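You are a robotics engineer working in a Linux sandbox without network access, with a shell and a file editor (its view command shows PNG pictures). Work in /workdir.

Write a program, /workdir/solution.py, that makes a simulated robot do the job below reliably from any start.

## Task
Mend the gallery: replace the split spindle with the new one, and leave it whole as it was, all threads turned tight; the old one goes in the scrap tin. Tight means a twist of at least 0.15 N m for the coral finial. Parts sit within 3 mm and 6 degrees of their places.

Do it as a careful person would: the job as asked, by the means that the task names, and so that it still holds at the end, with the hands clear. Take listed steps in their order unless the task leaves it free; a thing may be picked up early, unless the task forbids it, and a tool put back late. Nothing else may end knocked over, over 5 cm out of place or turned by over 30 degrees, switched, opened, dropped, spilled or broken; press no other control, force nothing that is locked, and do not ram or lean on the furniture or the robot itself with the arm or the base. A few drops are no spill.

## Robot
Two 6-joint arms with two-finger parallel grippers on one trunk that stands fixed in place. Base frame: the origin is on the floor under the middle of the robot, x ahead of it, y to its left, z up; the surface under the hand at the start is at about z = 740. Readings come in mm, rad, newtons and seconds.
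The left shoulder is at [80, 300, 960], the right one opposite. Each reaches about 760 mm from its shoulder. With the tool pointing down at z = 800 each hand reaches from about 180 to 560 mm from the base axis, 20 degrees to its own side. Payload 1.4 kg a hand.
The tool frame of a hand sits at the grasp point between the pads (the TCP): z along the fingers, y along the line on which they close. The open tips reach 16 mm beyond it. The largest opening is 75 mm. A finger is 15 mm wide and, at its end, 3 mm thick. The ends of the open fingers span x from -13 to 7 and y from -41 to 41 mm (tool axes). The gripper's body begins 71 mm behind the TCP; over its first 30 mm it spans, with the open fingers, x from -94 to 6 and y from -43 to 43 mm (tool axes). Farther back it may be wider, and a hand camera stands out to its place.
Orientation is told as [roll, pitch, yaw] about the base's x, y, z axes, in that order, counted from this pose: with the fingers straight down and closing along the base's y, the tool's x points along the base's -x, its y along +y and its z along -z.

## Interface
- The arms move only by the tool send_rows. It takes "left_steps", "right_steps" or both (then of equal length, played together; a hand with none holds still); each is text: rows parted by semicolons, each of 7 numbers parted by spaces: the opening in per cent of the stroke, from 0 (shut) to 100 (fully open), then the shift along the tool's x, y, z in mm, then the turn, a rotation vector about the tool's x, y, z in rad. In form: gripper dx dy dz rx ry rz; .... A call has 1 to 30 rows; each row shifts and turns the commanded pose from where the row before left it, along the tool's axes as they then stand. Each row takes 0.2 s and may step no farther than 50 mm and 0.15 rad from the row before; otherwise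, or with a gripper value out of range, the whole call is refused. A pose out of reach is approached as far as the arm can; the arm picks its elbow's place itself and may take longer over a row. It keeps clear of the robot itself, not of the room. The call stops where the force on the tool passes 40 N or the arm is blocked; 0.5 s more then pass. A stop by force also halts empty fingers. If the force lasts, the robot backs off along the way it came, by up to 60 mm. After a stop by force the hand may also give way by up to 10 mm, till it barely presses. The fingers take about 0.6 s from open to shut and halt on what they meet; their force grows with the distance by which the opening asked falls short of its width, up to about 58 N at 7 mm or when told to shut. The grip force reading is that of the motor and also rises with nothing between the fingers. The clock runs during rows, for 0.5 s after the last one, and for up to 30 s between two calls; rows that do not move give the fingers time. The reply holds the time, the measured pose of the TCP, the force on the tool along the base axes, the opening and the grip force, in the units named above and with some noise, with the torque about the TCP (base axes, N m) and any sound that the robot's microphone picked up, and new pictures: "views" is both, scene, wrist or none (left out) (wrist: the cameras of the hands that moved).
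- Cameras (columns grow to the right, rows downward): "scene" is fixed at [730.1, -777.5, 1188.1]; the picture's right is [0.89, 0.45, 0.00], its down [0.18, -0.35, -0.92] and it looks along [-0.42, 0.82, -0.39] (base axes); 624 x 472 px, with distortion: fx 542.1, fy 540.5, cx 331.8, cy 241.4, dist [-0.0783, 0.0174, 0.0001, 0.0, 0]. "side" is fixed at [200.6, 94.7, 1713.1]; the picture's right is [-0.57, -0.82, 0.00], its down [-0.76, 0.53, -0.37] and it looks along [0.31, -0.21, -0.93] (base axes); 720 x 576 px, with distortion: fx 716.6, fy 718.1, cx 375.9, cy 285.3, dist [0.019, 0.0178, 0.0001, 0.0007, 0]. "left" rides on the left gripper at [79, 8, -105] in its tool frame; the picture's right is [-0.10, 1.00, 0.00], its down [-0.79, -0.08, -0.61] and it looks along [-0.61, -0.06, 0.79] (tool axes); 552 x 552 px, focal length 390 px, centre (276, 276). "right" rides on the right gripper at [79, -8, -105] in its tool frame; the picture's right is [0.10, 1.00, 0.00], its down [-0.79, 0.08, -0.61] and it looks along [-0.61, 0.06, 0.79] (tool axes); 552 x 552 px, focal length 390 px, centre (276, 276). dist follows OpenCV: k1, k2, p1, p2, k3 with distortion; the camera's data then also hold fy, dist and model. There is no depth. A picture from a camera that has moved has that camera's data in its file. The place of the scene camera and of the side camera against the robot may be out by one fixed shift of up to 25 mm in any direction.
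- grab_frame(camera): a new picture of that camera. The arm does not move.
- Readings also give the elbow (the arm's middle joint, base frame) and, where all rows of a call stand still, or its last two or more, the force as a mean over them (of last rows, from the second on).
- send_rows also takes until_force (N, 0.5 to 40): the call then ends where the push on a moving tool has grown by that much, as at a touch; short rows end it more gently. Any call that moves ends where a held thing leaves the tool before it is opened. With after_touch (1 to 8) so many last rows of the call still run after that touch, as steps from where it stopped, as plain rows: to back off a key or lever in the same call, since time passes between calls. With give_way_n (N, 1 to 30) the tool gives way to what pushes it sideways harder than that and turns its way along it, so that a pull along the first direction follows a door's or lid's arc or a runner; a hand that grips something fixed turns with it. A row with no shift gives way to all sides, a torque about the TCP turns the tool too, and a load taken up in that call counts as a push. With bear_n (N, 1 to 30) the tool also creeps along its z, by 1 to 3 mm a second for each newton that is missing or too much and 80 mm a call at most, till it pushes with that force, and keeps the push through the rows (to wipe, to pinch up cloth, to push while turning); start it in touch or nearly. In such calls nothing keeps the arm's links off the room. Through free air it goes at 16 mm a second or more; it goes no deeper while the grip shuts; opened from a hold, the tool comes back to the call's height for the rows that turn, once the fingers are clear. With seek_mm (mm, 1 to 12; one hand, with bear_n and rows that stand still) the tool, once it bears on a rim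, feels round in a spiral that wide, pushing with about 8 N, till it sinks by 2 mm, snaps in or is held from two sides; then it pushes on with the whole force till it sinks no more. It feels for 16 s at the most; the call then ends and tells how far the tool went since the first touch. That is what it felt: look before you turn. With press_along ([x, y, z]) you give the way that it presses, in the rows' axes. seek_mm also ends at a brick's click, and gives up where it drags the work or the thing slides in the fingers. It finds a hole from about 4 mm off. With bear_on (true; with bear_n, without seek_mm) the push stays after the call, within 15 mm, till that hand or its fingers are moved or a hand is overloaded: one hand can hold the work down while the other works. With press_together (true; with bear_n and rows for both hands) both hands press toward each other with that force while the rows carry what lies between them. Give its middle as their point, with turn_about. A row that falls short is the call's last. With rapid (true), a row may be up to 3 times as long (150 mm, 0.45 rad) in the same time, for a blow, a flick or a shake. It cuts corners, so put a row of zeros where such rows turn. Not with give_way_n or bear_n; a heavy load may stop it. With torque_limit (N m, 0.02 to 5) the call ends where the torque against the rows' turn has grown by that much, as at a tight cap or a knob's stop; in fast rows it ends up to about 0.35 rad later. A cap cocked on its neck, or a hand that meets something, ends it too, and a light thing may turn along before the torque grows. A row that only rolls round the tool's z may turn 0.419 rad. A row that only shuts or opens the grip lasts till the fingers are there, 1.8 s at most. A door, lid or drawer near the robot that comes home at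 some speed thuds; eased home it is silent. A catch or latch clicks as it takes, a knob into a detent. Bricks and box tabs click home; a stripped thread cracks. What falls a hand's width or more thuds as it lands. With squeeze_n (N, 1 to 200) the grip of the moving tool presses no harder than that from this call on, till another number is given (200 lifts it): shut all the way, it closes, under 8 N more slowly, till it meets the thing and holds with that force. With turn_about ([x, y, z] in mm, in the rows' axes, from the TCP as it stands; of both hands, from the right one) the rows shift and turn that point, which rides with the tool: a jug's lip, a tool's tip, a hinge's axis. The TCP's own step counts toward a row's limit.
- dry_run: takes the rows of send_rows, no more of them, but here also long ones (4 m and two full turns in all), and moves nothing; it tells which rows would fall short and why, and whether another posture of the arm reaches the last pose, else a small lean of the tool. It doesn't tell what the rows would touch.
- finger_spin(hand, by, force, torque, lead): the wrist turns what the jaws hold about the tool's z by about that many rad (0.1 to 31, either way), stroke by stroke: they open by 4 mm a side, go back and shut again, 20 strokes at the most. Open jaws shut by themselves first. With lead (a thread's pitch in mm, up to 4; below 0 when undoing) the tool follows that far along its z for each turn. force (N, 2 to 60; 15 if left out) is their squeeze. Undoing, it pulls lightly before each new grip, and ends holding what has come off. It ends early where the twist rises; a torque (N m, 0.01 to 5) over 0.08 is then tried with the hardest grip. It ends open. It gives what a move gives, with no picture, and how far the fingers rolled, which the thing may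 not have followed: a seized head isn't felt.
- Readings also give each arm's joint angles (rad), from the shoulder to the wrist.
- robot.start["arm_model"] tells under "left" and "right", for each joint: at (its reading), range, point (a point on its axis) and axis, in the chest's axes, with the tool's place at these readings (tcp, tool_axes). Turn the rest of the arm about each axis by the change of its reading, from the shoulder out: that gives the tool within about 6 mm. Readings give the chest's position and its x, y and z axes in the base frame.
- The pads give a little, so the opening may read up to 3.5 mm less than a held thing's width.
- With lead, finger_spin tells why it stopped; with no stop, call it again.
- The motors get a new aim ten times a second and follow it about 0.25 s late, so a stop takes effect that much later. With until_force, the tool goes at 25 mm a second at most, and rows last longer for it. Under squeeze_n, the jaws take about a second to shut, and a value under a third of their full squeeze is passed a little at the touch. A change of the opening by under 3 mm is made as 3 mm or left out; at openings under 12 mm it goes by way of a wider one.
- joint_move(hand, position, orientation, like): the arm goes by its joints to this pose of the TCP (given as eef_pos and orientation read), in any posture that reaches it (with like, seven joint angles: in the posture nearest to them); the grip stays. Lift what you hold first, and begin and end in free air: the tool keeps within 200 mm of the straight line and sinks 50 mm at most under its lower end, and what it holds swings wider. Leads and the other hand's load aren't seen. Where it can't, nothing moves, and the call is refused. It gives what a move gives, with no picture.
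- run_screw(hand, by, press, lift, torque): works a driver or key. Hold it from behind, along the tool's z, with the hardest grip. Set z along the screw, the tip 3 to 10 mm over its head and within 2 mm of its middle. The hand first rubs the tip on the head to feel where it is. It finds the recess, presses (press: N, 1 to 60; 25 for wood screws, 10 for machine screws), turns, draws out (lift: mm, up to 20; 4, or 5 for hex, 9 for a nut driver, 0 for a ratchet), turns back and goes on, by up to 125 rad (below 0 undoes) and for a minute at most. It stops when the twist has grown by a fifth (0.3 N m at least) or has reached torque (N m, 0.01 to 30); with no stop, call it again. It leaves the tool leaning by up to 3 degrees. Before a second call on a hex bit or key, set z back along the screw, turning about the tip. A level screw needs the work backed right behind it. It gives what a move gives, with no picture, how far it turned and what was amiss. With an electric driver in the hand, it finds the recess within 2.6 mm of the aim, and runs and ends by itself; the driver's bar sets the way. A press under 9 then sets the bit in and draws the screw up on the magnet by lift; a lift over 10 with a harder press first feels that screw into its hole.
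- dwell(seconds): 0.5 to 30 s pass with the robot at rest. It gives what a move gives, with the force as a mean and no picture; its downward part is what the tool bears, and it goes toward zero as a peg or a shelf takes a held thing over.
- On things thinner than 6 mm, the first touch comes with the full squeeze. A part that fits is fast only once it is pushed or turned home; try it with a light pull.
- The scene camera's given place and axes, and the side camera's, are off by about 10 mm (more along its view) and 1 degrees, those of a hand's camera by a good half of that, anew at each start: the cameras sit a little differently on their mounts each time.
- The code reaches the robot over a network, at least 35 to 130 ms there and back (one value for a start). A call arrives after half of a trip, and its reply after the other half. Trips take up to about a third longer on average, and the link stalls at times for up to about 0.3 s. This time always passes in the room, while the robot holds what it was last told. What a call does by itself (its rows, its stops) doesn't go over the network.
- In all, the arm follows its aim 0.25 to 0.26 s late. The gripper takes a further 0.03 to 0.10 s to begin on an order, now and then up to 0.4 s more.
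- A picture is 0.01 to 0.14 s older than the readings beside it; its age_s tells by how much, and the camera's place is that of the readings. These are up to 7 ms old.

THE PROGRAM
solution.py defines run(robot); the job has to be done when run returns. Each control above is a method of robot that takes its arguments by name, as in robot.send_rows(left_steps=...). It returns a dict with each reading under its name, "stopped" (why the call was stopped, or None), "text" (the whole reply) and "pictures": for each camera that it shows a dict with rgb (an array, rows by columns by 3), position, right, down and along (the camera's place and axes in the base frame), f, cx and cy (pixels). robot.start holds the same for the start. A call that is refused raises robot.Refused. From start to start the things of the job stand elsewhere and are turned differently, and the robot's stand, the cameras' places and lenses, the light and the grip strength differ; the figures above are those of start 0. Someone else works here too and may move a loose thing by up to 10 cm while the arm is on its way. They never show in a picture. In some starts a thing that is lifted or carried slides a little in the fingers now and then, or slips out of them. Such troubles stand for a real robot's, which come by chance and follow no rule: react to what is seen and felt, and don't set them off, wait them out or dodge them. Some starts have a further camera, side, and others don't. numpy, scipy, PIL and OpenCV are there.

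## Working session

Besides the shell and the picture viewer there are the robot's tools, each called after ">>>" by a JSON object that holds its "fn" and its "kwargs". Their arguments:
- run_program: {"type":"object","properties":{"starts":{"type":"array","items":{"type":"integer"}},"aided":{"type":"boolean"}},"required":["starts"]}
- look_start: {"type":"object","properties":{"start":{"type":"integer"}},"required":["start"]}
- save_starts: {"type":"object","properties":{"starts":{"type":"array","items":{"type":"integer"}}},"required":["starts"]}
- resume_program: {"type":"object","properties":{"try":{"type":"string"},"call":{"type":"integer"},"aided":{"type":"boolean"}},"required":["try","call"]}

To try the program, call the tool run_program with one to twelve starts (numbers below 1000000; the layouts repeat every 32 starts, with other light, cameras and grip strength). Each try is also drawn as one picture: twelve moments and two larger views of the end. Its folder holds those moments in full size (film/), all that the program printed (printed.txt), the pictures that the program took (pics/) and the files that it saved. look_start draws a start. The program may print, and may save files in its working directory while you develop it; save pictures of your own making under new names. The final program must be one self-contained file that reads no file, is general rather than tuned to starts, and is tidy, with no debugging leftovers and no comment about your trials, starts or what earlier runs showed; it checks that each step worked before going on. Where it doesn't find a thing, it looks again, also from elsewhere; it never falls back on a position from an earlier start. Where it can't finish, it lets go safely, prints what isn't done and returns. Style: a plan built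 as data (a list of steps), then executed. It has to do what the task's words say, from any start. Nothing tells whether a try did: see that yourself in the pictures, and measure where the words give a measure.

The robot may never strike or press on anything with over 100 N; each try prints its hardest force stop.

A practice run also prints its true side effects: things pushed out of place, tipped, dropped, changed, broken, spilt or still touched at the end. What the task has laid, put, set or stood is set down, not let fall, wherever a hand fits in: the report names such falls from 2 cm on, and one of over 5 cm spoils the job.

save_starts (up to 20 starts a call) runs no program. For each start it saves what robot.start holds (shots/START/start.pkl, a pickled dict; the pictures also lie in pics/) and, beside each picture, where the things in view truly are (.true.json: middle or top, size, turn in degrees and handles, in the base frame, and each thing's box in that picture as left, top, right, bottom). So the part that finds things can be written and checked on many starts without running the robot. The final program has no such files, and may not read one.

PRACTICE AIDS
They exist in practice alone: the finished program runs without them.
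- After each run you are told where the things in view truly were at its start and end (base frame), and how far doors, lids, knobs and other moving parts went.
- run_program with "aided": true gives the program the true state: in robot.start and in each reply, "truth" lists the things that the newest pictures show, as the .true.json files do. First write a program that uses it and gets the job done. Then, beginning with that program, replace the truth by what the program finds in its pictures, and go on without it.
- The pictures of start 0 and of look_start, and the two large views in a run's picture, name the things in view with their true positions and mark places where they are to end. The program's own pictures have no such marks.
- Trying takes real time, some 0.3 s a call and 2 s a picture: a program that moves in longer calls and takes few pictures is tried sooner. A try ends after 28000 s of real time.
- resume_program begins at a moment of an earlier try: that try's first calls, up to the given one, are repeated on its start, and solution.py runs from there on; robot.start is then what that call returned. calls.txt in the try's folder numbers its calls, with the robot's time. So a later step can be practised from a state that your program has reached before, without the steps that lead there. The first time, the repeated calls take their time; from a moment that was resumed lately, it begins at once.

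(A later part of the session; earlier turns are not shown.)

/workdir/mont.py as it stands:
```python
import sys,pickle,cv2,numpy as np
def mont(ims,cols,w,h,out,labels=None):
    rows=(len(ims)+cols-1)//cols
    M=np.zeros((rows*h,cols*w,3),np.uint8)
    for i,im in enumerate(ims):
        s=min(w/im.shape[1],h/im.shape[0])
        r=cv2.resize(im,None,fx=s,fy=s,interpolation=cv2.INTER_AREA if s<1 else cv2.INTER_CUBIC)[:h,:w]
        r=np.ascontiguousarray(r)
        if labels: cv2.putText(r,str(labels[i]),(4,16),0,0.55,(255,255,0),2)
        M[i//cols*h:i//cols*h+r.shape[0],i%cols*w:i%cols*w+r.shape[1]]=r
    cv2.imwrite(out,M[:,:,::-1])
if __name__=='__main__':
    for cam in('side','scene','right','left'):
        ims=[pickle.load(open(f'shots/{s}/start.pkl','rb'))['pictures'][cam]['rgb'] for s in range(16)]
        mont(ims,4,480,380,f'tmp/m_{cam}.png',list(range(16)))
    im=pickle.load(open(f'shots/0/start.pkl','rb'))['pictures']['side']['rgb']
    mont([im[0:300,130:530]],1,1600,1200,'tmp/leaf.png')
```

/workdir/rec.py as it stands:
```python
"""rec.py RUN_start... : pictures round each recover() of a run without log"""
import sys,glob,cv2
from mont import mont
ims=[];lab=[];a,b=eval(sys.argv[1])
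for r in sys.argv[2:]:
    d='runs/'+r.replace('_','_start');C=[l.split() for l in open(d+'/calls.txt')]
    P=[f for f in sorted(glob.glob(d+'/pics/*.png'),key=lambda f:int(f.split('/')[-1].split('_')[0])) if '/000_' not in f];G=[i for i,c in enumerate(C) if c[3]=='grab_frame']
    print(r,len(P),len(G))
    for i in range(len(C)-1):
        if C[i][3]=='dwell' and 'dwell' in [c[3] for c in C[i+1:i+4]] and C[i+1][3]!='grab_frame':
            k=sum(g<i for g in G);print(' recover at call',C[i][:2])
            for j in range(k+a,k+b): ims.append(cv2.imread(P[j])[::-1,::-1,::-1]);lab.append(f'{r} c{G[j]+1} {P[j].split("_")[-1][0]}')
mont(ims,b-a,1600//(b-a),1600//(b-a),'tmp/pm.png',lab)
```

```bash
cd /workdir; cat src/e_job.py
```

```text
# ---------------------------------------------------------------- choosing poses

HEADINGS = np.arange(-15, 196, 15)
CAUTIONS = (1.0, 0.55)          # the shares of the usual room and reserve of reach that will do
PITCH, THREAD = 1.0, 5.5        # of the finials' threads: the mm a turn, and how far they are engaged
SWING, WRIST_PACE = 0.36, 24    # of a stroke, in rad and mm a row
TIGHT = 0.27                    # N m as read; the joints' friction takes up to 0.1 of that


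def hand_pose(point, heading, tilt):
    """The tool with its pads at a point and its fingers leaning forward along a heading."""
    return shift(*point) @ turn(z=heading) @ turn(y=-np.asarray(tilt)) @ DOWN @ inv(shift(*PAD))


def top_grasp(kind, tilt, along=0):
    """The tool's pose on a part, in the part's frame, heading along its x."""
    if kind.grip_height:
        return hand_pose((along, 0, kind.grip_height), 0, tilt)
    pose = hand_pose((0, 0, 0), 0, tilt)
    corner = carry(pose, FINGER_CORNER)
    return shift(*((-np.interp(tilt, (0, 15, 30, 45), (5.3, 4.4, 2, 0)), 0, 0.3) - corner)) @ pose


def plain_grasps(kind):
    """The grasps on a part that stands upright, and how awkward each of them is."""
    if kind.round:
        tilt, along, side = np.arange(0, 51, 5), np.zeros(11), 0
    else:
        tilt, along, side = grid(range(-20, 41, 5), range(-60, 61, 20), (0, 180))
    return (turn(z=side) @ np.array([top_grasp(kind, *each) for each in zip(tilt, along)]),
            0.8 * abs(tilt - 10 * kind.round) + 10 * (tilt < 0) + 0.2 * abs(along))


def any_grasps(kind, pose):
    """The grasps on a part that has fallen, and how awkward each of them is."""
    if kind.round:
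        step, depths = (10, (0, 0.6, 1)) if kind.grip_height else (4, [1])
        tilt, height, shallow = grid(range(-180, 180, step), kind.girdles, depths)
        grasps = hand_pose((0, 0, height), 0, tilt) @ shift(*np.outer(np.subtract(PAD, FINGERTIP), shallow))
        return grasps, 0.4 * abs(height - kind.girdles[0]) + 15 * shallow ** 2
    roll = 90 * round(np.degrees(np.arctan2(*pose[2, 1:3])) / 90)
    tilt, along, side = grid(range(-30, 51, 10), range(-150, 151, 15), (0, 180))
    low = np.ptp(carry(turn(x=roll), kind.solid.corners)[:, 2]) / 2
    grasps = shift(*kind.middle) @ turn(x=-roll) @ hand_pose((along, 0, max(11 - low, 3)), side, tilt)
    return grasps, 0.2 * abs(tilt) + 0.2 * abs(along)


def on_its_support(part, x, y):
    """The covariance of a resting part that may have slid by so much."""
    if abs(part.pose[2, :3]).max() > 0.9999:
        return spread((x, y, 0.02), (0.02, 0.02, 1.5))
    return spread((x, y, 0.7), 1.5 if lying(part.pose) else 0.7)


def hover(part, pose):
    """The pose over this one in which a part is clear of its stud, its socket or its neighbours."""
    return shift(z=max(part.kind.entry + 14 - pose[2, 3], 25) if part.threaded(pose) else 25) @ pose


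def merit(arm, poses, rise=0.0, part=None, opening=STROKE, caution=1.0):
    """How well an arm can take these poses and rise from them; -inf where it cannot."""
    room, worth = clearance(arm.obstacles(), poses, HAND_BALLS), np.full(poses.shape[:-2], -np.inf)
    free = room > 14 * caution - 7
    for pose in arm.scene.blocked:
        free &= norm(carry(poses - pose, HAND_BALLS[-4:, :3]), axis=-1).max(-1) > 35
    fingers = np.vstack([finger_balls(opening + 6 * caution), finger_balls(max(opening - 14 * caution, 0))[:8]])
    free[free] = clearance(arm.obstacles(but=part), shift(z=2) @ poses[free], fingers) > 0
    if free.any():
        joints, margin = arm.joints_for(np.array([poses[free], shift(z=rise) @ poses[free]]))
        ease = 60 * np.minimum(margin.min(0), 0.4) + np.minimum(room[free], 15) - 3 * abs(joints[0, :, 5])
        worth[free] = np.where(margin.min(0) > 0.09 * caution, ease, -np.inf)
    return worth


def best_of(options, complaint=''):
    """The choice of the highest worth among (worth, choice) pairs."""
    worth, choice = max(options, key=lambda option: option[0], default=(-np.inf, None))
    if worth == -np.inf:
        raise Trouble(complaint)
    return choice


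def best_heading(arm, part, places, grasps, caution=1.0):
    """For each grasp: its best merit on the part in one of these places, and the part's pose for it."""
    places = np.reshape(places, (-1, 1, 4, 4))
    poses = (places @ turn(z=np.arange(0, 360, 15) if part.kind.round else [0])).reshape(-1, 4, 4)
    worth = merit(arm, poses @ np.array(grasps)[:, None], (hover(part, poses[0]) - poses[0])[2, 3],
                  part, part.kind.span(grasps[0]) + 14 * caution, caution)
    worth -= 40 * abs(poses @ np.array(grasps)[:, None])[..., 2, 1]    # fingers level
    worth -= 0.07 * norm((poses - part.home)[:, :3, 3], axis=1) + 0.3 * poses[:, 2, 3]    # near, and low down
    return worth.max(1), poses[worth.argmax(1)]


def best_laying(arm, part, floor, grasps, caution=1.0):
    """For each grasp of a spindle: the best merit of a pose that holds it leaning on a floor, and that pose."""
    poses = hand_pose(np.add(floor, (0, 0, 15)), *grid(HEADINGS, range(-20, 51, 5)))
    leaning = lean(poses @ inv(grasps)[:, None])
    worth = merit(arm, poses, 60, part, 30, caution) + np.minimum(leaning, 50) + leaning / 10
    worth[(leaning < 29 * caution) | (leaning > 91)] = -np.inf
    worth[abs(carry(grasps, PAD)[:, 2] - part.kind.grip_height) > 9 / caution] = -np.inf
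    return worth.max(1), poses[worth.argmax(1)]


def pushings(arm, part, way):
    """The poses of the shut fingers close behind a part: of each the merit, the pose and the stroke of a push."""
    middle, floor = carry(part.pose, part.kind.middle), carry(part.pose, part.kind.solid.corners)[:, 2].min()
    depth, _ = cast(moved(shift(*200 * unit(way) - middle) @ part.pose, part.shapes), unit(way)[None])
    heading, about_x, about_y, back = grid(range(-45, 226, 15), range(0, 46, 9), range(-40, 41, 10), range(2, 17, 2))
    poses, fingers = turn(about_x, about_y) @ hand_pose((0, 0, 0), heading, 0), finger_balls(0)
    poses[:, :3, 3] += middle - np.outer(200 - depth + back, unit(way)) - carry(poses, FINGERTIP)
    poses[:, 2, 3] += floor + 2 - carry(poses, fingers[:, :3])[..., 2].min(1)
    gap = clearance(moved(part.pose, part.shapes), poses, np.vstack([fingers, fingers - (0, 0, 3, 0)]))
    room = clearance(arm.obstacles(but=part), shift(z=2) @ poses, fingers, 3) + np.minimum(gap, 3)
    room[(abs(gap - 2.5) > 2.5) | (clearance(arm.obstacles(), poses, HAND_BALLS) < 1)] = -np.inf
    poses, gap, room = (each[np.argsort(lean(poses @ DOWN) / 100 - room)[:600]] for each in (poses, gap, room))
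    strokes = way + np.outer(gap + 6, unit(way))
    path = np.array([poses @ shift(z=-20), poses, shift(*strokes.T / 2) @ poses, shift(*strokes.T) @ poses])
    return zip(merit(arm, path, 20, part, -2, CAUTIONS[-1]).min(0) + 8 * room, poses, strokes)


def way_out(arm, part, grip):
    """The steepest way in which the hand can lift a part freely, as the shift for each mm of height."""
    if not part.astray or part.threaded(part.pose):
        return np.array([0, 0, 1])
    slant, angle = grid((0, 0.3, 0.6, 1, 1.5), np.radians(range(0, 360, 30)))
    ways = np.c_[slant * np.cos(angle), slant * np.sin(angle), np.ones(len(slant))]
    balls = np.vstack([HAND_BALLS, finger_balls(arm.opening), part_balls(part, inv(grip))])
    poses = shift(*np.multiply.outer(ways.T, (12, 18, 25, 35))) @ part.pose @ grip
    return ways[np.argmax(clearance(arm.obstacles(but=part), poses, balls, 2.5).min(1) - slant)]


class Turning:
    """A hand that turns a finial on its stud, stroke by stroke, between two headings."""

    def __init__(self, arms, finial, elsewhere):
        """Choose the arm and the grasp that are quickest and also serve for the finial's other place."""
        tilts, options = np.arange(0, 51, 5), []
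        grasps = np.array([top_grasp(FINIAL, tilt) for tilt in tilts])
        for arm in arms:
            headings = bearing(finial.home[:3, 3] - arm.shoulder) + np.arange(-102, 103, 6)
            worth = merit(arm, finial.home @ turn(z=headings) @ grasps[:, None], 16, finial, 40)
            for grip, row, there in zip(grasps, worth, best_heading(arm, finial, elsewhere, grasps)[0]):
                degrees_a_row = np.degrees(min(SWING, WRIST_PACE / norm(carry(grip, WRIST_POINT)[:2])))
                for first, after in np.flatnonzero(np.diff(np.r_[0, row > 12, 0])).reshape(-1, 2):
                    low, high = headings[first], headings[after - 1]
                    rows_a_turn = 360 * (2 / degrees_a_row + 26 / (high - low + 1))
                    options.append((row[first:after].mean() + there - rows_a_turn / 2, (arm, grip, low, high)))
        self.finial = finial
        self.arm, self.grip, self.low, self.high = best_of(options, f'no hand can turn the {finial.name}')
        self.middle, self.turns_a_stroke = (self.low + self.high) / 2, (self.high - self.low) / 360
        log('  turning', self.arm.side, lean(self.grip @ DOWN), self.low, self.high)

    @property
    def height(self):
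        """How far the finial stands over its seat."""
        return (self.finial.pose - self.finial.home)[2, 3]

    def swing(self, heading, rise=0.0, ease=(5, 2)):
        """Turn the hand about the stud to a heading."""
        hand = self.arm.pose_at(self.arm.aim) @ inv(self.grip)
        now = (bearing(hand[:, 0]) - self.middle + 180) % 360 + self.middle - 180
        poses = shift(z=np.linspace(0, rise, 16)) @ self.finial.pose @ turn(z=np.linspace(now, heading, 16))
        self.finial.pose = shift(z=rise) @ self.finial.pose
        return self.arm.glide(*poses @ self.grip, pace=WRIST_PACE, swing=SWING, ease=ease)

    def reach(self, heading):
        """Swing the open fingers to a heading, and see how high the finial stands."""
        arm, finial = self.arm, self.finial
        arm.grip(FINIAL.width + 14)
        self.swing(heading).go(rapid=True)
        for _ in range(3):
            arm.look()
            fit = arm.sight(finial, finial.pose, spread((0.4, 0.4, 2), 2 if self.height > 4 else 0.3))
            if fit.share < SEEN:
                finial.lost = True
                raise Trouble(f'the {finial.name} is not on its stud')
            finial.pose = shift(z=max(0, (fit.pose - finial.home)[2, 3])) @ finial.home
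            aim = finial.pose @ turn(z=heading) @ self.grip
            log('  height', (fit.pose - finial.home)[:3, 3], 'lean', lean(fit.pose), 'miss', (arm.pose - aim)[:3, 3], 'drift', arm.errors[DRIFT][[0, 1, 5]] * [1, 1, 57])
            if (abs(arm.pose - aim)[:3, 3] < (2.5, 2.5, 3)).all():
                break
            arm.descend(aim).go()

    def comes_up(self):
        """Pull lightly on the finial, and tell whether it rises."""
        arm, here = self.arm, self.arm.pose
        arm.glide(shift(z=7) @ here, pace=4).pause().go()
        log('  rise', (arm.pose - here)[2, 3])
        if (arm.pose - here)[2, 3] > 3.2:
            return True
        arm.glide(here).pause()
        return False

    def tighten(self):
        """Turn on in small steps with a firm grip, till the twist is read twice in a row."""
        for _ in range(6):
            self.reach(self.high)
            self.arm.grip(0).go(squeeze_n=45)
            twists = [0]
            for heading in np.arange(self.high - 5, self.low, -5):
                self.swing(heading, ease=[2]).go()
                twists.append(self.arm.read('ft_torque')[2])
                if min(twists[-2:]) > TIGHT:
                    return
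        raise Trouble(f'the {self.finial.name} does not get tight')


# ---------------------------------------------------------------- the job

# Where the right hand waits and looks round from, in the robot's frame: point, heading, tilt.
LOOKOUTS = [((270, -370, 1050), 42, 32), ((310, -250, 1060), 15, 28), ((260, -130, 1060), 65, 30),
            ((300, -380, 1060), -15, 28)]
DABS = [(0, 0, 0)] * 2 + [(radius * np.cos(angle), radius * np.sin(angle), 0.2 * radius * np.sin(2 * angle))
                          for radius, angle in zip(np.linspace(1.2, 3.2, 10), 2.4 * np.arange(10))]
ON_BASE = [(x, -68, BASE_TOP) for x in (0, -60, 60, -110, 110, -136, 136)]
ON_BOARD = [(-210, -130, 0), (190, -140, 0), (-200, -185, 0), (-260, -110, 0)]
OPEN_PLACES = {CAP: [(0, -150, 8), (0, -190, 8)], RAIL: [ON_BASE[0], (0, -76, BASE_TOP), (0, -198, 8)],
               **dict.fromkeys((FINIAL, COLLAR, SPINDLE, SPLIT_SPINDLE), ON_BASE + ON_BOARD)}
PUSHES = {(0, -1, 0): (80, 56, 44, 36, 28, 20, 12), (0, 1, 0): (12,),
          **dict.fromkeys([(1, 0, 0), (-1, 0, 0)], (130, 80, 50, 30, 14))}


class Job:
    def __init__(self, robot):
        self.scene = Scene()
        self.parts, self.arms = self.scene.parts, self.scene.arms
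        self.arms += [Arm(robot, side, self.scene) for side in ('right', 'left')]
        for side, x in zip(('left', 'right'), POSTS):
            self.scene.add(f'{side} finial', FINIAL, shift(x, 0, 130))
            self.scene.add(f'{side} collar', COLLAR, shift(x, 0, 123))
        self.scene.add('cap', CAP, shift(z=114))
        self.scene.add('rail', RAIL, shift(z=POST_TOP))
        for x in SOCKETS:
            self.scene.add(f'spindle at {x}', SPINDLE, shift(x, 0, BASE_TOP - 10))

    @staticmethod
    def lookout(arm, index=0):
        (x, y, z), heading, tilt = LOOKOUTS[index]
        sign = 1 if arm.side == 'right' else -1
        return arm.chain.inverse(hand_pose((x, sign * y, z), sign * heading, tilt))[0]

    def use(self, arm):
        """An arm comes to the work; the other makes way, unless it holds something."""
        for other in self.arms:
            if other is not arm and other.at_work and not other.part:
                other.travel(joints=self.lookout(other))
            other.at_work = other is arm or other.part is not None
        return arm

    @property
    def busy_arm(self):
        return next((arm for arm in self.arms if arm.part), None)

    def nearest_arm(self, point):
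        return self.busy_arm or min(self.arms, key=lambda arm: norm((point - arm.shoulder)[:2]) - 60 * arm.at_work)

    # ------------------------------------------------------------ finding things

    @staticmethod
    def guess_gallery(eye, view):
        """The gallery's pose in the robot's frame that best explains the colours in a view."""
        probes = [('teal', 1.0, [(x, y, 38) for x in range(-150, 151, 60) for y in (-88, -55, -20)]),
                  ('teal', -1.0, [(x, -125, 20) for x in range(-150, 151, 100)]
                   + [(x, y, 30) for x in (-195, 195) for y in (-80, -20)]),
                  ('oak', 0.6, [(x, 0, 120) for x in range(-120, 121, 40)]),
                  ('coral', 0.4, [(x, 0, 150) for x in POSTS])]
        xs, ys = np.mgrid[250:680:10, -480:481:10].reshape(2, -1)
        options = []
        for heading in range(-180, 1, 6):
            poses, score = shift(xs, ys, BOARD_HEIGHT) @ turn(z=heading), 0
            for paint, weight, points in probes:
                seen = carry(eye @ poses, points)
< truncated lines 273-576 >
...ch it is put."""
        worth, poses = best_heading(self.use(arm), arm.part, pose, [inv(arm.hold)], 0.4)
        pose = best_of(zip(worth, poses), f'the hand cannot put the {arm.part.name} there')
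        arm.travel(hover(arm.part, pose) @ inv(arm.hold))
        return pose

    def let_go(self, arm, pose):
        """Open the fingers round a part that rests in this pose, rise, and see that it stays."""
        part = arm.part
        arm.glide(arm.pose).pause().grip(part.kind.width + 12)
        arm.put_down(pose)
        arm.rise(part.kind.headroom).go()
        self.confirm(arm, part, 2.0)

    def set_down(self, arm, place=None):
        """Put the held part down in a place, or else in a berth."""
        pose = self.bring(arm, self.scene.free_berths(arm.part) if place is None else place)
        self.check_load(arm)
        arm.descend(shift(z=-3) @ pose @ inv(arm.hold), 12).go()
        self.let_go(arm, shift(*(arm.load - pose)[:2, 3]) @ pose)

    def lay_down(self, arm, floor, tin=None):
        """Lay the held spindle down: it is leant over, stood on the floor and lowered about its foot."""
        part, length = arm.part, arm.part.kind.grip_height
        end = best_of(zip(*best_laying(arm, part, floor, inv(arm.hold)[None], 0.4)),
                      f'the hand cannot lay the {part.name} there')
        axis, last = (end @ arm.hold)[:3, 2], np.arccos(12 / length)
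        arc = [shift(*unit(axis[:2]) * length * (np.sin(angle) - np.sin(last)),
                     length * (np.cos(angle) - np.cos(last))) @ end
               for angle in np.linspace(min(np.arccos(axis[2]), last), last, 8)]
        arm.travel(shift(z=38) @ arc[0])
        self.check_load(arm)
        if tin:
            fit = arm.sight(tin, tin.pose, spread((6, 6, 1), 1))
            if fit.share < 0.5 or norm((fit.pose - tin.pose)[:2, 3]) > 15:
                tin.lost = True
                raise Trouble('the tin is not where it should be')
        arm.glide(arc[0], pace=8, ease=[5]).go()
        arm.grip(0).glide(*arc, pace=3).go(squeeze_n=9)
        lying = shift(z=part.kind.width / 2) @ turn(z=bearing(axis)) @ turn(y=90) @ shift(z=-length)
        arm.put_down(shift(*floor) @ lying)
        arm.grip(part.kind.width + 14).rise(60, 15).go(squeeze_n=200)
        arm.look()
        self.spot(arm, part)

    def enter(self, arm, pose, depths, witness=None):
        """Start the held part on its stud or in its socket: dab round the place till it sinks past the rim."""
        rim, hold, strays = arm.part.kind.entry, arm.hold, []
        pose = shift(z=rim - pose[2, 3]) @ pose
        for dab in np.array(DABS):
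            self.check_load(arm, witness)
            if arm.part.kind.long and strays and lean(inv(hold) @ arm.hold) > 2:
                arm.descend(shift(8, 0, -5) @ pose @ inv(hold), 22).go()    # the studs' tips press it level again
                arm.rise(10).go()
                self.check_load(arm, witness)
            x, y, skew = dab - np.sum(strays, 0) / (len(strays) + 0.5)    # the arm strays alike each time
            place = shift(x, y) @ pose @ turn(z=skew)
            arm.descend(shift(z=-7) @ place @ inv(arm.hold), 15).go()
            strays.append(np.clip([*(arm.load - place)[:2, 3], bearing((inv(place) @ arm.load)[:, 0])], -4, 4))
            log('  dab', np.round(dab, 1), 2.5, arm.load[:3, 3], arm.foot, 'stray', strays[-1])
            if all(self.sinks(arm, shift(z=-depth) @ place, witness) for depth in depths):
                return
            arm.glide(shift(z=8) @ pose @ inv(arm.hold), pace=6, ease=[4]).go()
        raise Trouble(f'the {arm.part.name} will not go in')

    def sinks(self, arm, pose, witness):
        """Press the held part beyond a pose, and tell whether it gets there. A long one may hang by one end."""
        aim = shift(z=-4.5) @ pose @ inv(arm.hold)
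        for size in (0, 4) if arm.part.kind.long else [0]:
            arm.glide(aim, pace=2).stir(aim, size, 1.8).go()
            log('  sinks', size, pose[2, 3], arm.load[:3, 3], arm.foot)
            if arm.load[2, 3] < pose[2, 3] and self.check_load(arm, witness) < pose[2, 3]:
                return True
        return False

    def press_home(self, arm, pose, witness=None):
        """Press the held part down to a pose, and work it to and fro if it catches."""
        for size in (0, 3, 5, 7):
            aim = shift(z=-4) @ pose @ inv(arm.hold)
            arm.glide(aim, pace=3).stir(aim, size).go()
            lack = self.check_load(arm, witness) - pose[2, 3]
            log('  press', size, 'lack', lack)
            if lack < (4 if arm.part.kind is COLLAR else 2):    # a collar slides the rest of the way
                return
            if lean(arm.load) > 3 and not arm.part.kind.round:
                break
        raise Trouble(f'the {arm.part.name} will not go down')

    # ------------------------------------------------------------ the steps for plain parts

    def take_off(self, name, berths):
        part = self.part(name)
        part.berths = berths
        if not part.berthed:
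            self.set_down(self.fetch(part, self.scene.free_berths(part)))

    def put_on(self, name):
        """Put a part in its home. The ends of a long one are watched by the other hand's camera."""
        part, witness = self.part(name), None
        if part.seated:
            return
        if not part.kind.round and not part.held:
            self.locate(part)
        arm = self.fetch(part, part.home)
        pose = self.bring(arm, part.home)
        if not part.kind.round:
            other, sign = (self.arms[1], -1) if arm is self.arms[0] else (self.arms[0], 1)
            witness = next(self.views_of([(sign * x, -15, z) for x in (-140, 90, 165) for z in (100, 165)], other))
        self.enter(arm, pose, (2.5, 7), witness)
        self.press_home(arm, pose, witness)
        self.let_go(arm, part.home)

    def check_spindles(self):
        """See that all spindles stand in their sockets, and put back any that does not."""
        row = [part for part in self.parts.values() if part.kind is SPINDLE]
        arm = next(self.views_of([(x, 0, z) for x in SOCKETS for z in (50, 108)]))
        for part in row:
            part.lost |= part.seated and arm.sight(part, part.home, spread(0.5, 1)).share < SEEN
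        for part in sorted(row, key=lambda part: not part.held):
            self.put_on(part.name)

    def scrap(self, name):
        """Lay a spindle in the tin. If it has yet to be fetched, the tin's place is checked again on arrival."""
        tin, to_fetch = self.parts['tin'], not self.busy_arm
        if tin.lost or to_fetch:
            self.locate(tin)
        part = self.part(name)
        floor = carry(tin.pose, (0, 0, TIN_FLOOR))
        within_reach = self.takings(part, part.pose, any_grasps(part.kind, part.pose), 1.0)
        if part.held or not self.in_tin(part) or any(within_reach):
            self.lay_down(self.fetch(part, floor, best_laying), floor, tin if to_fetch else None)
            self.locate(tin)
        if not self.in_tin(self.part(name)):
            raise Trouble(f'the {name} is not in the tin')

    def in_tin(self, part):
        return TIN.solid.gap(carry(inv(self.parts['tin'].pose) @ part.pose, part.kind.middle)) < 0

    # ------------------------------------------------------------ the steps for the finials

    def come_to(self, turning):
        """Bring the open fingers round a finial that stands on its stud."""
        arm, finial = self.use(turning.arm), turning.finial
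        finial.pose, arm.opening = shift(z=turning.height) @ finial.home, FINIAL.width + 14
        aim = finial.pose @ turn(z=turning.middle) @ turning.grip
        arm.travel(shift(z=FINIAL.headroom) @ aim)
        self.confirm(arm, finial, 1.0)
        finial.pose = shift(z=turning.height) @ finial.home
        arm.descend(aim)

    def unscrew(self, name, berths):
        finial = self.part(name)
        if finial.held or not finial.over_home(finial.pose):
            return self.take_off(name, berths)
        finial.berths = berths
        turning = Turning(self.arms, finial, self.scene.free_berths(finial))
        arm = turning.arm
        self.come_to(turning)
        for turned in np.arange(0, 10, turning.turns_a_stroke):
            turning.reach(turning.low)
            arm.grip(FINIAL.width - 6)
            turning.swing(turning.high, PITCH * turning.turns_a_stroke).go(rapid=True, squeeze_n=200)
            if max(turning.height, PITCH * turned) > THREAD - 0.3 and turning.comes_up():
                break
        else:
            raise Trouble(f'the {name} does not come off')
        finial.pose = shift(z=THREAD) @ finial.home
        arm.take_up(finial, arm.pose @ inv(turning.grip), turning.grip)
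        arm.rise(14, 6).go()
        self.check_load(arm)
        self.set_down(arm)

    def screw_on(self, name):
        """Start a finial on its stud, run it down with a light grip, and tighten it."""
        finial = self.part(name)
        if finial.held or not finial.over_home(finial.pose):
            arm = self.fetch(finial, finial.home)
            self.enter(arm, self.bring(arm, finial.home), (2.7,))
            self.let_go(arm, shift(z=THREAD) @ finial.home)
        turning = Turning(self.arms, finial, finial.home)
        arm, turns_to_spare = turning.arm, 1.1
        self.come_to(turning)
        for _ in np.arange(0, turning.height / PITCH + 4, turning.turns_a_stroke):
            turning.reach(turning.high)
            turns_to_spare -= turning.turns_a_stroke * (turning.height < 0.6)
            arm.grip(0)
            turning.swing(turning.low, -min(turning.height, PITCH * turning.turns_a_stroke))
            arm.go(rapid=True, squeeze_n=12)
            if turns_to_spare < 0:
                break
        turning.tighten()
        arm.grip(FINIAL.width + 14).go(squeeze_n=200)
        turning.reach(turning.middle)
        arm.rise(FINIAL.headroom).go()
        if turning.height > 2:
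            raise Trouble(f'the {name} is tight but stands proud')

    def clear_away(self):
        self.use(None)

    # ------------------------------------------------------------ after a step has failed

    def recover(self):
        """Take stock of what the hands hold, and bring them up into free air."""
        for arm in self.arms:
            arm.start_afresh(arm.chain.inverse(arm.told, arm.joints)[0])
            arm.take_readings(arm.robot.dwell(seconds=0.5))
            part = arm.part
            if part and not arm.still_holds():
                x, y = arm.load[:2, 3]
                carried_off = norm((x, y) - part.pose[:2, 3]) > 30
                part.lost = True
                arm.put_down(shift(*self.scene.ground([x], [y])[0]) if carried_off else part.pose)
            if arm.part:
                pose = arm.load
                if part.over_home(pose):
                    pose = shift(*pose[:3, 3]) @ turn(z=bearing(pose[:, 0]))
                arm.glide(pose @ inv(arm.hold), pace=6, swing=0.02).go(squeeze_n=200)
                self.lift(arm, pose)
            elif arm.at_work:
                self.withdraw(arm)

    def withdraw(self, arm):
        arm.grip(np.clip(arm.read('opening'), 40, STROKE)).go(squeeze_n=200)
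        if clearance(arm.obstacles(), arm.pose[None], finger_balls(arm.opening)) < 15:
            arm.rise(40).go()

    def put_away(self):
        """Put down what a hand still holds: in the usual way, or else as it comes."""
        self.recover()
        arm = self.busy_arm
        try:
            if arm and arm.part.berths:
                self.set_down(arm)
            elif arm:
                self.lay_down(arm, ON_BASE[0])
        except Trouble:
            self.recover()
            if arm.part:
                self.unload(arm)

    def unload(self, arm):
        """Lower the held part to the ground in the open, however it sits in the fingers."""
        part, kind = arm.part, arm.part.kind
        hands = hand_pose((0, 0, 0), *grid(HEADINGS, range(-20, 51, 5)))
        loads, skin = hands @ arm.hold, np.vstack([carry(arm.hold, kind.solid.corners), finger_balls(arm.span)[:, :3]])
        (x, y, z), lowest = carry(loads, kind.middle).T, carry(hands, skin)[..., 2].min(1)
        poses = shift(*np.transpose(OPEN_PLACES[kind]))[:, None] @ shift(-x, -y, -lowest) @ hands
        room = clearance(self.scene.shapes(lambda other: True), poses, part_balls(part, arm.hold), 15)
        worth = merit(arm, poses, 25, part, arm.span + 8, 0.4) + 3 * room
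        worth -= z - lowest + 0.2 * kind.stands_alone * lean(loads) + 200 * kind.long * abs(loads[:, 1, 0])
        pose = best_of(zip(worth.flat, poses.reshape(-1, 4, 4)), f'there is no place for the {part.name}')
        self.use(arm).travel(shift(z=25) @ pose)
        self.let_settle(arm, pose @ arm.hold, pose)

    def release(self):
        """Leave a part that is stuck where it is."""
        if arm := self.busy_arm:
            arm.put_down(arm.load)
            self.withdraw(arm.glide(arm.pose))


ASIDE = [(side * x, y, z) for side in (-1, 1)
         for x, y, z in ((135, -75, BASE_TOP), (85, -75, BASE_TOP), (240, -70, 0), (195, -150, 0), (265, -140, 0))]
ON_BATTENS = [(0, -150, 8)]
ON_CAP = [(0, -150, 17)]

PLAN = [
    ('find_gallery',),
    ('find_split_spindle',),
    ('find_new_spindle',),
    ('find_tin',),
    ('unscrew', 'right finial', ASIDE),
    ('take_off', 'right collar', ASIDE),
    ('unscrew', 'left finial', ASIDE),
    ('take_off', 'left collar', ASIDE),
    ('take_off', 'cap', ON_BATTENS),
    ('take_off', 'rail', ON_CAP),
    ('scrap', 'split spindle'),
    ('put_on', 'new spindle'),
    ('check_spindles',),
    ('put_on', 'rail'),
    ('put_on', 'cap'),
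    ('put_on', 'left collar'),
    ('screw_on', 'left finial'),
    ('put_on', 'right collar'),
    ('screw_on', 'right finial'),
    ('clear_away',),
]
WAY_OUT = [('put_away',), ('release',), ('clear_away',)]
REMEDIES = [None] + 2 * ['recover', 'recover', 'put_away']    # what goes before each attempt at a step


def attempt(robot, job, action, *details):
    """Do a step, again if it goes wrong, and tell whether it has worked."""
    for remedy in REMEDIES:
        try:
            if remedy:
                getattr(job, remedy)()
            getattr(job, action)(*details)
            return True
        except (Trouble, robot.Refused) as trouble:
            log('TROUBLE', trouble, [x.name for x in __import__('traceback').extract_tb(trouble.__traceback__)])
            print(f'{words(action, *details)}: {trouble}')
    return False


def words(action, name='', *_):
    return f"{action.replace('_', ' ')} {name}".strip()


def run(robot):
    job = Job(robot)
    for number, step in enumerate(PLAN):
        if not attempt(robot, job, *step):
            print('Not done:', '; '.join(words(*step) for step in PLAN[number:]))
            for step in WAY_OUT:
                attempt(robot, job, *step)
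            return
    print('The gallery is mended.')
```

```bash
cd /workdir; sed -n 270,580p src/e_job.py
```

```text
            poses, score = shift(xs, ys, BOARD_HEIGHT) @ turn(z=heading), 0
            for paint, weight, points in probes:
                seen = carry(eye @ poses, points)
                score += weight * (sample(view.map(paint, 4), view.pixels(seen)) * view.shows(seen)).mean(1)
            options.append((score.max(), poses[score.argmax()]))
        return best_of(options)

    def find_gallery(self):
        for arm in self.arms:
            arm.glide(shift(z=90) @ arm.pose).follow(np.linspace(arm.aim, self.lookout(arm), 20), ease=EASE).go()
        for arm in self.arms[::-1]:
            if not any(self.survey(self.use(arm), index) for index in range(len(LOOKOUTS))):
                raise Trouble('the gallery is not to be seen')

    def survey(self, arm, index):
        """Look for the gallery from a lookout and then from nearer; tell whether it is found."""
        arm.follow(np.linspace(arm.aim, self.lookout(arm, index), 20), ease=EASE).go()
        view = arm.picture()
        arm.assume(inv(self.guess_gallery(arm.mount @ inv(arm.chain.forward(arm.joints)), view)))
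        if not arm.take_bearings(view, 0.4):
            return False
        point = carry(arm.base, (350, -150 if arm.side == 'right' else 150, 1010))
        arm.travel(hand_pose(point, bearing((0, 40, 0) - point), 15))
        return arm.take_bearings(arm.picture(), 1.5)

    def views_of(self, points, arm=None, but=None, count=3):
        """Look at these points from one side after the other, and yield the arm each time."""
        points = np.array(points, float)
        middle = points.mean(0)
        arm = self.use(arm or self.nearest_arm(middle))
        heading, tilt, away = grid(HEADINGS, (0, 12, 24, 36), (190, 250, 320, 400))
        aims = carry(inv(arm.mount), np.outer(away, GAZE))
        poses = hand_pose(middle, heading, tilt) @ shift(*(PAD - aims).T)
        worth = merit(arm, poses) - away / 10
        worth[clearance(arm.obstacles(), poses, np.vstack([HAND_BALLS, finger_balls(STROKE)])) < 25] = -np.inf
        arm.opening = arm.opening if arm.part else STROKE
        hand = moved(arm.mount, finger_shapes(arm.opening) + [(PALM, SAME)])
        others = self.scene.everything(but) + arm.trunk()
        others += self.busy_arm.hand() if self.busy_arm not in (None, arm) else []
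        for index in np.flatnonzero(worth > -np.inf):
            eye = arm.mount @ inv(poses[index])
            seen = carry(eye, points)
            depth, _ = cast(moved(eye, others) + hand, unit(seen))
            worth[index] += 150 * np.mean(arm.view.shows(seen * [1.1, 1.1, 1]) & (depth > norm(seen, axis=1) - 18))
        sides = unit((poses @ inv(arm.mount))[:, :3, 3] - middle)
        for _ in range(count):
            index = best_of(zip(worth, range(len(worth))), 'there is no place to look from')
            worth -= 80 * np.maximum(1 - norm(sides - sides[index], axis=1) / 0.6, 0)
            if arm.route(arm.joints_for(poses[index])[0]) is not None:
                arm.travel(poses[index])
            arm.look()
            yield arm

    def find_split_spindle(self):
        """The split spindle is the one that is much browner than the rest."""
        bellies = np.array([[(x, 0, z) for z in range(55, 80, 4)] for x in SOCKETS])
        for arm in self.views_of(bellies.mean(1)):
            hue = np.median(sample(arm.view.hue, arm.view.pixels(carry(arm.eye, bellies))), 1)
            *_, second, first = np.argsort(hue[:, 0])
            log('hue', hue[:, 0])
            if hue[first, 0] - hue[second, 0] > 0.1:
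                old = self.parts.pop(f'spindle at {SOCKETS[first]}')
                self.scene.add('split spindle', SPLIT_SPINDLE, old.home)
                return
        raise Trouble('no spindle looks split')

    def find_new_spindle(self):
        new = Part('new spindle', SPINDLE, self.parts['split spindle'].home)
        for arm in self.views_of([(x, y, z) for x, y in RACK_HOLES for z in (20, 80)]):
            fit = max((arm.sight(new, shift(x, y, 4), spread((3, 3, 0.7), 1)) for x, y in RACK_HOLES),
                      key=lambda fit: fit.share)
            if fit.share > 0.6:
                new.pose, self.parts[new.name] = fit.pose, new
                return
        raise Trouble('the new spindle is not to be seen')

    def find_tin(self):
        self.scene.add('tin', TIN, shift(-300, 20))
        self.locate(self.parts['tin'])

    def confirm(self, arm, part, doubt=4.0, may_be_hidden=False):
        """Check in a new picture that a part rests where it is thought to, and note its pose."""
        arm.look()
        fit = arm.sight(part, part.pose, on_its_support(part, doubt if part.kind.round else 1.0, doubt))
        log('  confirm', part.name, untwist(fit.pose) * [1, 1, 1, 57, 57, 57])
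        if may_be_hidden and not fit.count:
            return
        if fit.share < SEEN:
            part.lost = True
            raise Trouble(f'the {part.name} is not where it should be')
        if not part.seated:
            part.pose = fit.pose

    def spot(self, arm, part):
        """Look for a part in the newest picture, where it was and anywhere else; tell whether it is found."""
        fit = arm.sight(part, part.pose, on_its_support(part, 5, 5))
        if part.lost or not fit.sure or fit.share < 0.7:
            part.lost = part.astray = True
            fit = self.examine(arm, part, [fit] + arm.sightings(part))
        if fit:
            part.pose, part.lost = self.scene.settled(part, fit.pose), False
            log('  spot', part.name, carry(part.pose, part.kind.middle), lean(part.pose), untwist(fit.pose) * [1, 1, 1, 57, 57, 57], fit.share)
        return not part.lost

    def examine(self, arm, part, fits):
        """Follow up sightings from two more sides, and tell the one that bears out best, if any."""
        fits = [fit for fit in fits if fit.sure and self.scene.overlap(part, fit.pose[None]) < 4.6]
        fits = sorted(fits, key=lambda fit: -fit.evidence)[:8]
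        if not fits:
            return None
        evidence, shares = np.array([fit.evidence for fit in fits]) / 2, 0
        for arm in self.views_of(carry(fits[0].pose, part.kind.solid.corners[::5]), arm, part, 2):
            fits = [arm.sight(part, fit.pose, fit.cov + spread(0.8, 0.3)) for fit in fits]
            evidence += [fit.evidence for fit in fits]
            shares += np.array([(fit.share * fit.count, fit.count + 1) for fit in fits])
        matched, count = shares[evidence.argmax()]
        log('  examine', evidence, matched, count)
        return fits[evidence.argmax()] if matched > 0.6 * count + 10 else None

    def locate(self, part):
        """Find a part anew: where it was, then round that place, then all over the board."""
        middle = carry(part.pose, part.kind.middle)[:2]
        squares = sorted(((x, y) for x in range(-330, 331, 165) for y in (-170, -10)),
                         key=lambda square: norm(square - middle))
        xs, ys = np.mgrid[-90:91:90, -90:91:90].reshape(2, -1)
        areas = [] if part.lost else [carry(part.pose, [part.kind.solid.low, part.kind.solid.high])]
        areas += [self.scene.ground(x + xs, np.minimum(y + ys, 100)) for x, y in [middle] + squares]
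        if not any(self.spot(arm, part) for area in areas for arm in self.views_of(area, but=part, count=2)):
            raise Trouble(f'the {part.name} is not to be seen')

    def part(self, name):
        """The part of this name, found again if it has been lost."""
        if self.parts[name].lost:
            self.locate(self.parts[name])
        return self.parts[name]

    # ------------------------------------------------------------ taking and putting

    def takings(self, part, pose, choice, caution):
        """For each arm that can take a part in a pose: the arm, and the worths, the part's poses and the grasps."""
        (grasps, awkward), kind, alike = choice, part.kind, SAME
        if kind.long and part.astray:
            alike = turn(x=(0, -8, 8))    # the shutting fingers roll it that far
        elif kind.either_way_up and lying(pose):
            alike = turn(x=(0, 180))
        for arm in self.arms:
            worth, poses = best_heading(arm, part, pose @ kind.about_middle(alike), grasps, caution)
            some = worth > -np.inf
            if some.any():
                yield arm, (worth - awkward + 4 * arm.at_work)[some], poses[some], grasps[some]

    def fetch(self, part, goal, judge=best_heading):
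        """Take a part with the arm and the grasp that serve best for a move to the goal."""
        for _ in range(6):
            if part.held:
                return self.busy_arm
            at_one_go = lying(part.pose) and not part.kind.stands_alone
            choice = any_grasps(part.kind, part.pose) if at_one_go else plain_grasps(part.kind)
            for caution in CAUTIONS:
                options = [(each, (arm, *way))
                           for arm, worth, poses, grasps in self.takings(part, part.pose, choice, caution)
                           for each, *way in zip(worth + judge(arm, part, goal, grasps, caution)[0], poses, grasps)
                           if each > -np.inf]
                if options:
                    return self.take(part, *best_of(options), caution)
            if not any(remedy(part) for remedy in [self.push, self.turn_up][::-1 if lying(part.pose) else 1]):
                break
            self.locate(part)
        raise Trouble(f'no hand can move the {part.name}')

    def stages(self, part, angles):
        """The poses at these leans in which a part can be let go in the open, and those in which it then rests."""
        kind, others = part.kind, self.scene.shapes(lambda other: other is not part)
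        places = shift(*np.transpose(OPEN_PLACES[kind]))[:, None] @ turn(z=range(0, 360, 180 if kind.long else 15))
        pairs = [[kind.resting(kind.tipped(side * each)) for each in (angle, angles[0])]
                 for angle in angles for side in (1, -1)]
        poses = (places[:, :, None, None] @ pairs).reshape(-1, 2, 4, 4)
        return poses[clearance(others, poses[:, 0], part_balls(part, SAME)) > 12].swapaxes(0, 1)

    def prospects(self, part, poses):
        """How well a round part that lies in each of these poses could be stood up."""
        kind, best = part.kind, np.full(len(poses), -80.0)
        goals = self.stages(part, kind.releases[0])[0] if kind.stands_alone else part.home @ turn(z=range(0, 360, 15))
        for arm, (grasp, awkward) in product(self.arms, zip(*any_grasps(kind, SAME))):
            here = merit(arm, poses @ turn(z=(0, 180))[:, None] @ grasp, 25, part, kind.width + 8, CAUTIONS[-1])
            if (here > -np.inf).any():
                there = merit(arm, shift(z=1) @ goals @ grasp, 25, part, kind.width - 4, CAUTIONS[-1])
                best = np.maximum(best, here.max(0) + there.max(initial=-np.inf) - awkward)
        return best

    def turn_up(self, part):
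        """Put a part that rests awkwardly in the open, as nearly upright as can be; tell whether there is a way."""
        kind = part.kind
        takings = {caution: list(self.takings(part, part.pose, any_grasps(kind, part.pose), caution))
                   for caution in CAUTIONS}
        for angles in kind.releases if any(takings.values()) else []:
            stages, rests = self.stages(part, angles)
            liking = self.prospects(part, rests) / 2 if kind.round and angles[0] else 0
            liking -= 0.3 * abs(lean(stages) - angles[0]) + abs(stages - part.pose)[:, :3, 3] @ (0.03, 0, 0.1)
            for caution_there, caution in product(CAUTIONS, CAUTIONS):
                options = []
                for arm, *ways in takings[caution]:
                    for worth, pose, grasp in zip(*ways):
                        there = merit(arm, shift(z=1) @ stages @ grasp, 25, part, kind.span(grasp) - 4, caution_there)
                        options += [(each, (arm, stage, pose, grasp))
                                    for each, stage in zip(worth + liking + there, stages) if each > -np.inf]
                if options:
                    arm, stage, pose, grasp = best_of(options)
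                    log('  turn up', arm.side, lean(stage).round(), stage[:3, 3], caution, caution_there)
                    self.take(part, arm, pose, grasp, caution).travel(shift(z=25) @ stage @ grasp)
                    self.check_load(arm)
                    self.let_settle(arm, stage, stage @ grasp)
                    return True
        return False

    @staticmethod
    def let_settle(arm, stage, pose):
        """With the hand over a pose, lower the held part as far as in the stage, and let it tip as it will."""
        part = arm.part
        lowest, ground = carry(np.array([arm.load, stage]), part.kind.solid.corners)[..., 2].min(1)
        arm.descend(shift(z=(arm.pose - pose)[2, 3] + ground - lowest - 1) @ pose).go()
        arm.put_down(arm.load)
        part.lost = True
        arm.grip(arm.span + 14).pause(3).rise(45).go()

    def push(self, part):
        """Push a part with the shut fingers to where it is easier to grip; tell whether there is a way."""
        def ease(pose):
            choice = any_grasps(part.kind, pose) if lying(pose) or part.kind.long else plain_grasps(part.kind)
            return max((worth.max() + 30 * caution for caution in CAUTIONS
                        for _, worth, _, _ in self.takings(part, pose, choice, caution)), default=-100)

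        start, to_beat, options = part.pose, ease(part.pose) + 10, []
        for direction, lengths in PUSHES.items():
            gain = -np.inf
            for way in np.outer(lengths, direction):
                end = self.scene.slid(part, way)
                if end is not None and (gain := max(ease(end), gain - 20)) > to_beat:
                    options += [(worth / 2 + gain - abs(norm(way) - 36) / 5, (arm, way, *each))
                                for arm in self.arms for worth, *each in pushings(arm, part, way)]
        if not any(worth > -np.inf for worth, _ in options):
            return False
        arm, way, pose, stroke = best_of(options)
        log('  push', arm.side, way, stroke, carry(pose, FINGERTIP), pose[:3, 2])
        up = pose[:3, 2] / pose[2, 2]
        self.use(arm).opening = 40
        arm.travel(shift(*40 * up) @ pose)
        self.confirm(arm, part)
        pose = shift(*(part.pose - start)[:2, 3]) @ pose
        part.pose, part.lost = shift(*way) @ start, True
        arm.grip(0).descend(shift(*16 * up) @ pose, up=up).go()
        pose = shift(*(shift(*16 * up) @ pose - arm.pose)[:2, 3] / 2) @ pose
        arm.glide(pose, shift(*stroke) @ pose, pace=3).pause(2).go()
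        arm.glide(shift(*stroke + 45 * up - 6 * unit(way)) @ pose, pace=8, ease=[4]).go()
        return True

    def take(self, part, arm, pose, grasp, caution=1.0):
        """Grip a part, which rests in this pose or one like it, and lift it clear."""
        alike = inv(part.pose) @ pose
        grip, span, (allowance, miss) = alike @ grasp, part.kind.span(grasp), np.zeros((2, 3))
        self.use(arm).opening = span + 14 * caution
        up = way_out(arm, part, grip)
        arm.travel(shift(*up * (35 if lying(pose) else part.kind.headroom)) @ part.pose @ grip)
        self.confirm(arm, part)
        for _ in range(4):
            arm.descend(shift(*allowance) @ part.pose @ grip, max(9, miss[2] + 9), up).go()
            self.confirm(arm, part, 1.0, may_be_hidden=True)
            miss = (arm.pose - part.pose @ grip)[:3, 3]
            if (abs(miss) < (1.3, 1.3, 2 if lying(pose) else 1.6 if part.kind.grip_height else 0.9)).all():
                break
            allowance -= ((0.4, 0.4, 0.7) if miss[2] < 6 else (0.8, 0.8, 0)) * miss.clip(-4, 4)
        if miss[2] > 6:
            self.scene.blocked.append(part.pose @ grip)
            raise Trouble(f'the fingers do not get round the {part.name}')
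        least, most = (0.6 * span - 1, span + 5) if lying(pose) else (span - 3.4, span + 1 + 3 * part.astray)
        arm.grip(least - 3).go(squeeze_n=200)
        if not (least < arm.read('opening') < most and arm.read('gripper_force') > 4):
            part.lost = True
            raise Trouble(f'the fingers have missed the {part.name}')
        arm.take_up(part, part.pose @ alike, grasp)
        self.lift(arm, shift(*25 * up[:2]) @ part.pose @ alike)
        self.check_load(arm)
        return arm

    def lift(self, arm, pose):
        """Draw the held part up till it is clear over a pose, and work it loose if it catches."""
        aim = hover(arm.part, pose) @ inv(arm.hold)
        for size in (0, 4):
            arm.glide(aim, pace=6, ease=[4]).stir(aim, size).go()
            if (aim - arm.pose)[2, 3] < 9:
                return
        raise Trouble(f'the {arm.part.name} is stuck')

    def check_load(self, arm, witness=None):
        """See in a new picture where the held part is, and tell the height of its foot."""
        arm.look()
        if witness:
            witness.look()
            arm.look_at_load(witness)
            log('  witness', untwist(arm.load) * [1, 1, 1, 57, 57, 57])
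        if not arm.still_holds() or not arm.look_at_load():
            raise Trouble(f'the {arm.part.name} does not sit in the fingers')
        log('  load', arm.part.name, untwist(arm.load) * [1, 1, 1, 57, 57, 57], 'lean', lean(arm.load).round(1))
        return arm.foot

    def bring(self, arm, pose):
        """Carry the held part over a pose, and tell that pose turned the way in which it is put."""
        worth, poses = best_heading(self.use(arm), arm.part, pose, [inv(arm.hold)], 0.4)
        pose = best_of(zip(worth, poses), f'the hand cannot put the {arm.part.name} there')
        arm.travel(hover(arm.part, pose) @ inv(arm.hold))
        return pose
```

```bash
cd /workdir; export OMP_NUM_THREADS=1; sed -n 200,300p runs/035_start419/calls.txt | awk '{printf "%s:%s:%s  ", $1,$2,$4}'; python3 rec.py "-3,1" 035_419
```

```text
200:482.7:send_rows  201:482.7:grab_frame  202:488.7:send_rows  203:488.8:grab_frame  204:492.2:send_rows  205:493.2:send_rows  206:493.2:grab_frame  207:494.9:send_rows  208:495.0:grab_frame  209:496.3:send_rows  210:496.3:grab_frame  211:499.9:send_rows  212:499.9:grab_frame  213:503.3:send_rows  214:503.3:grab_frame  215:507.6:send_rows  216:507.6:grab_frame  217:512.2:send_rows  218:512.2:grab_frame  219:515.0:send_rows  220:515.1:grab_frame  221:516.3:send_rows  222:517.4:dwell  223:518.3:send_rows  224:520.5:send_rows  225:521.5:dwell  226:525.3:send_rows  227:525.3:grab_frame  228:559.9:send_rows  229:559.9:grab_frame  230:565.0:send_rows  231:565.0:grab_frame  232:570.1:send_rows  233:570.2:grab_frame  234:575.0:send_rows  235:575.0:grab_frame  236:577.8:send_rows  237:577.8:grab_frame  238:580.7:send_rows  239:580.7:grab_frame  240:581.9:send_rows  241:583.0:dwell  242:583.9:send_rows  243:586.1:send_rows  244:587.1:dwell  245:590.9:send_rows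  246:591.0:grab_frame  247:625.5:send_rows  248:625.5:grab_frame  249:630.5:send_rows  250:630.5:grab_frame  251:635.7:send_rows  252:635.7:grab_frame  253:640.6:send_rows  254:640.6:grab_frame  255:643.4:send_rows  256:643.4:grab_frame  257:644.6:send_rows  258:645.7:dwell  259:646.6:send_rows  260:648.8:send_rows  261:649.8:dwell  262:653.7:send_rows  263:653.7:grab_frame  264:688.2:send_rows  265:688.3:grab_frame  266:693.4:send_rows  267:693.5:grab_frame  268:698.5:send_rows  269:698.5:grab_frame  270:703.3:send_rows  271:703.4:grab_frame  272:706.1:send_rows  273:706.2:grab_frame  274:707.4:send_rows  275:708.4:dwell  276:709.4:send_rows  277:711.5:send_rows  278:712.6:dwell  279:716.3:send_rows  280:716.4:grab_frame  281:750.9:send_rows  282:751.0:grab_frame  283:755.8:send_rows  284:755.9:grab_frame  285:760.8:send_rows  286:760.9:grab_frame  287:765.6:send_rows  288:765.7:grab_frame  289:768.5:send_rows  290:768.5:grab_frame  291:770.3:send_rows  292:772.6:send_rows  293:772.7:grab_frame  294:777.1:send_rows  295:781.8:send_rows  296:781.9:grab_frame  297:782.0:grab_frame  298:782.3:grab_frame  299:785.5:send_rows  300:786.4:send_rows  035_419 207 207
 recover at call ['222', '517.4']
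 recover at call ['241', '583.0']
 recover at call ['258', '645.7']
 recover at call ['275', '708.4']
 recover at call ['375', '898.5']
```

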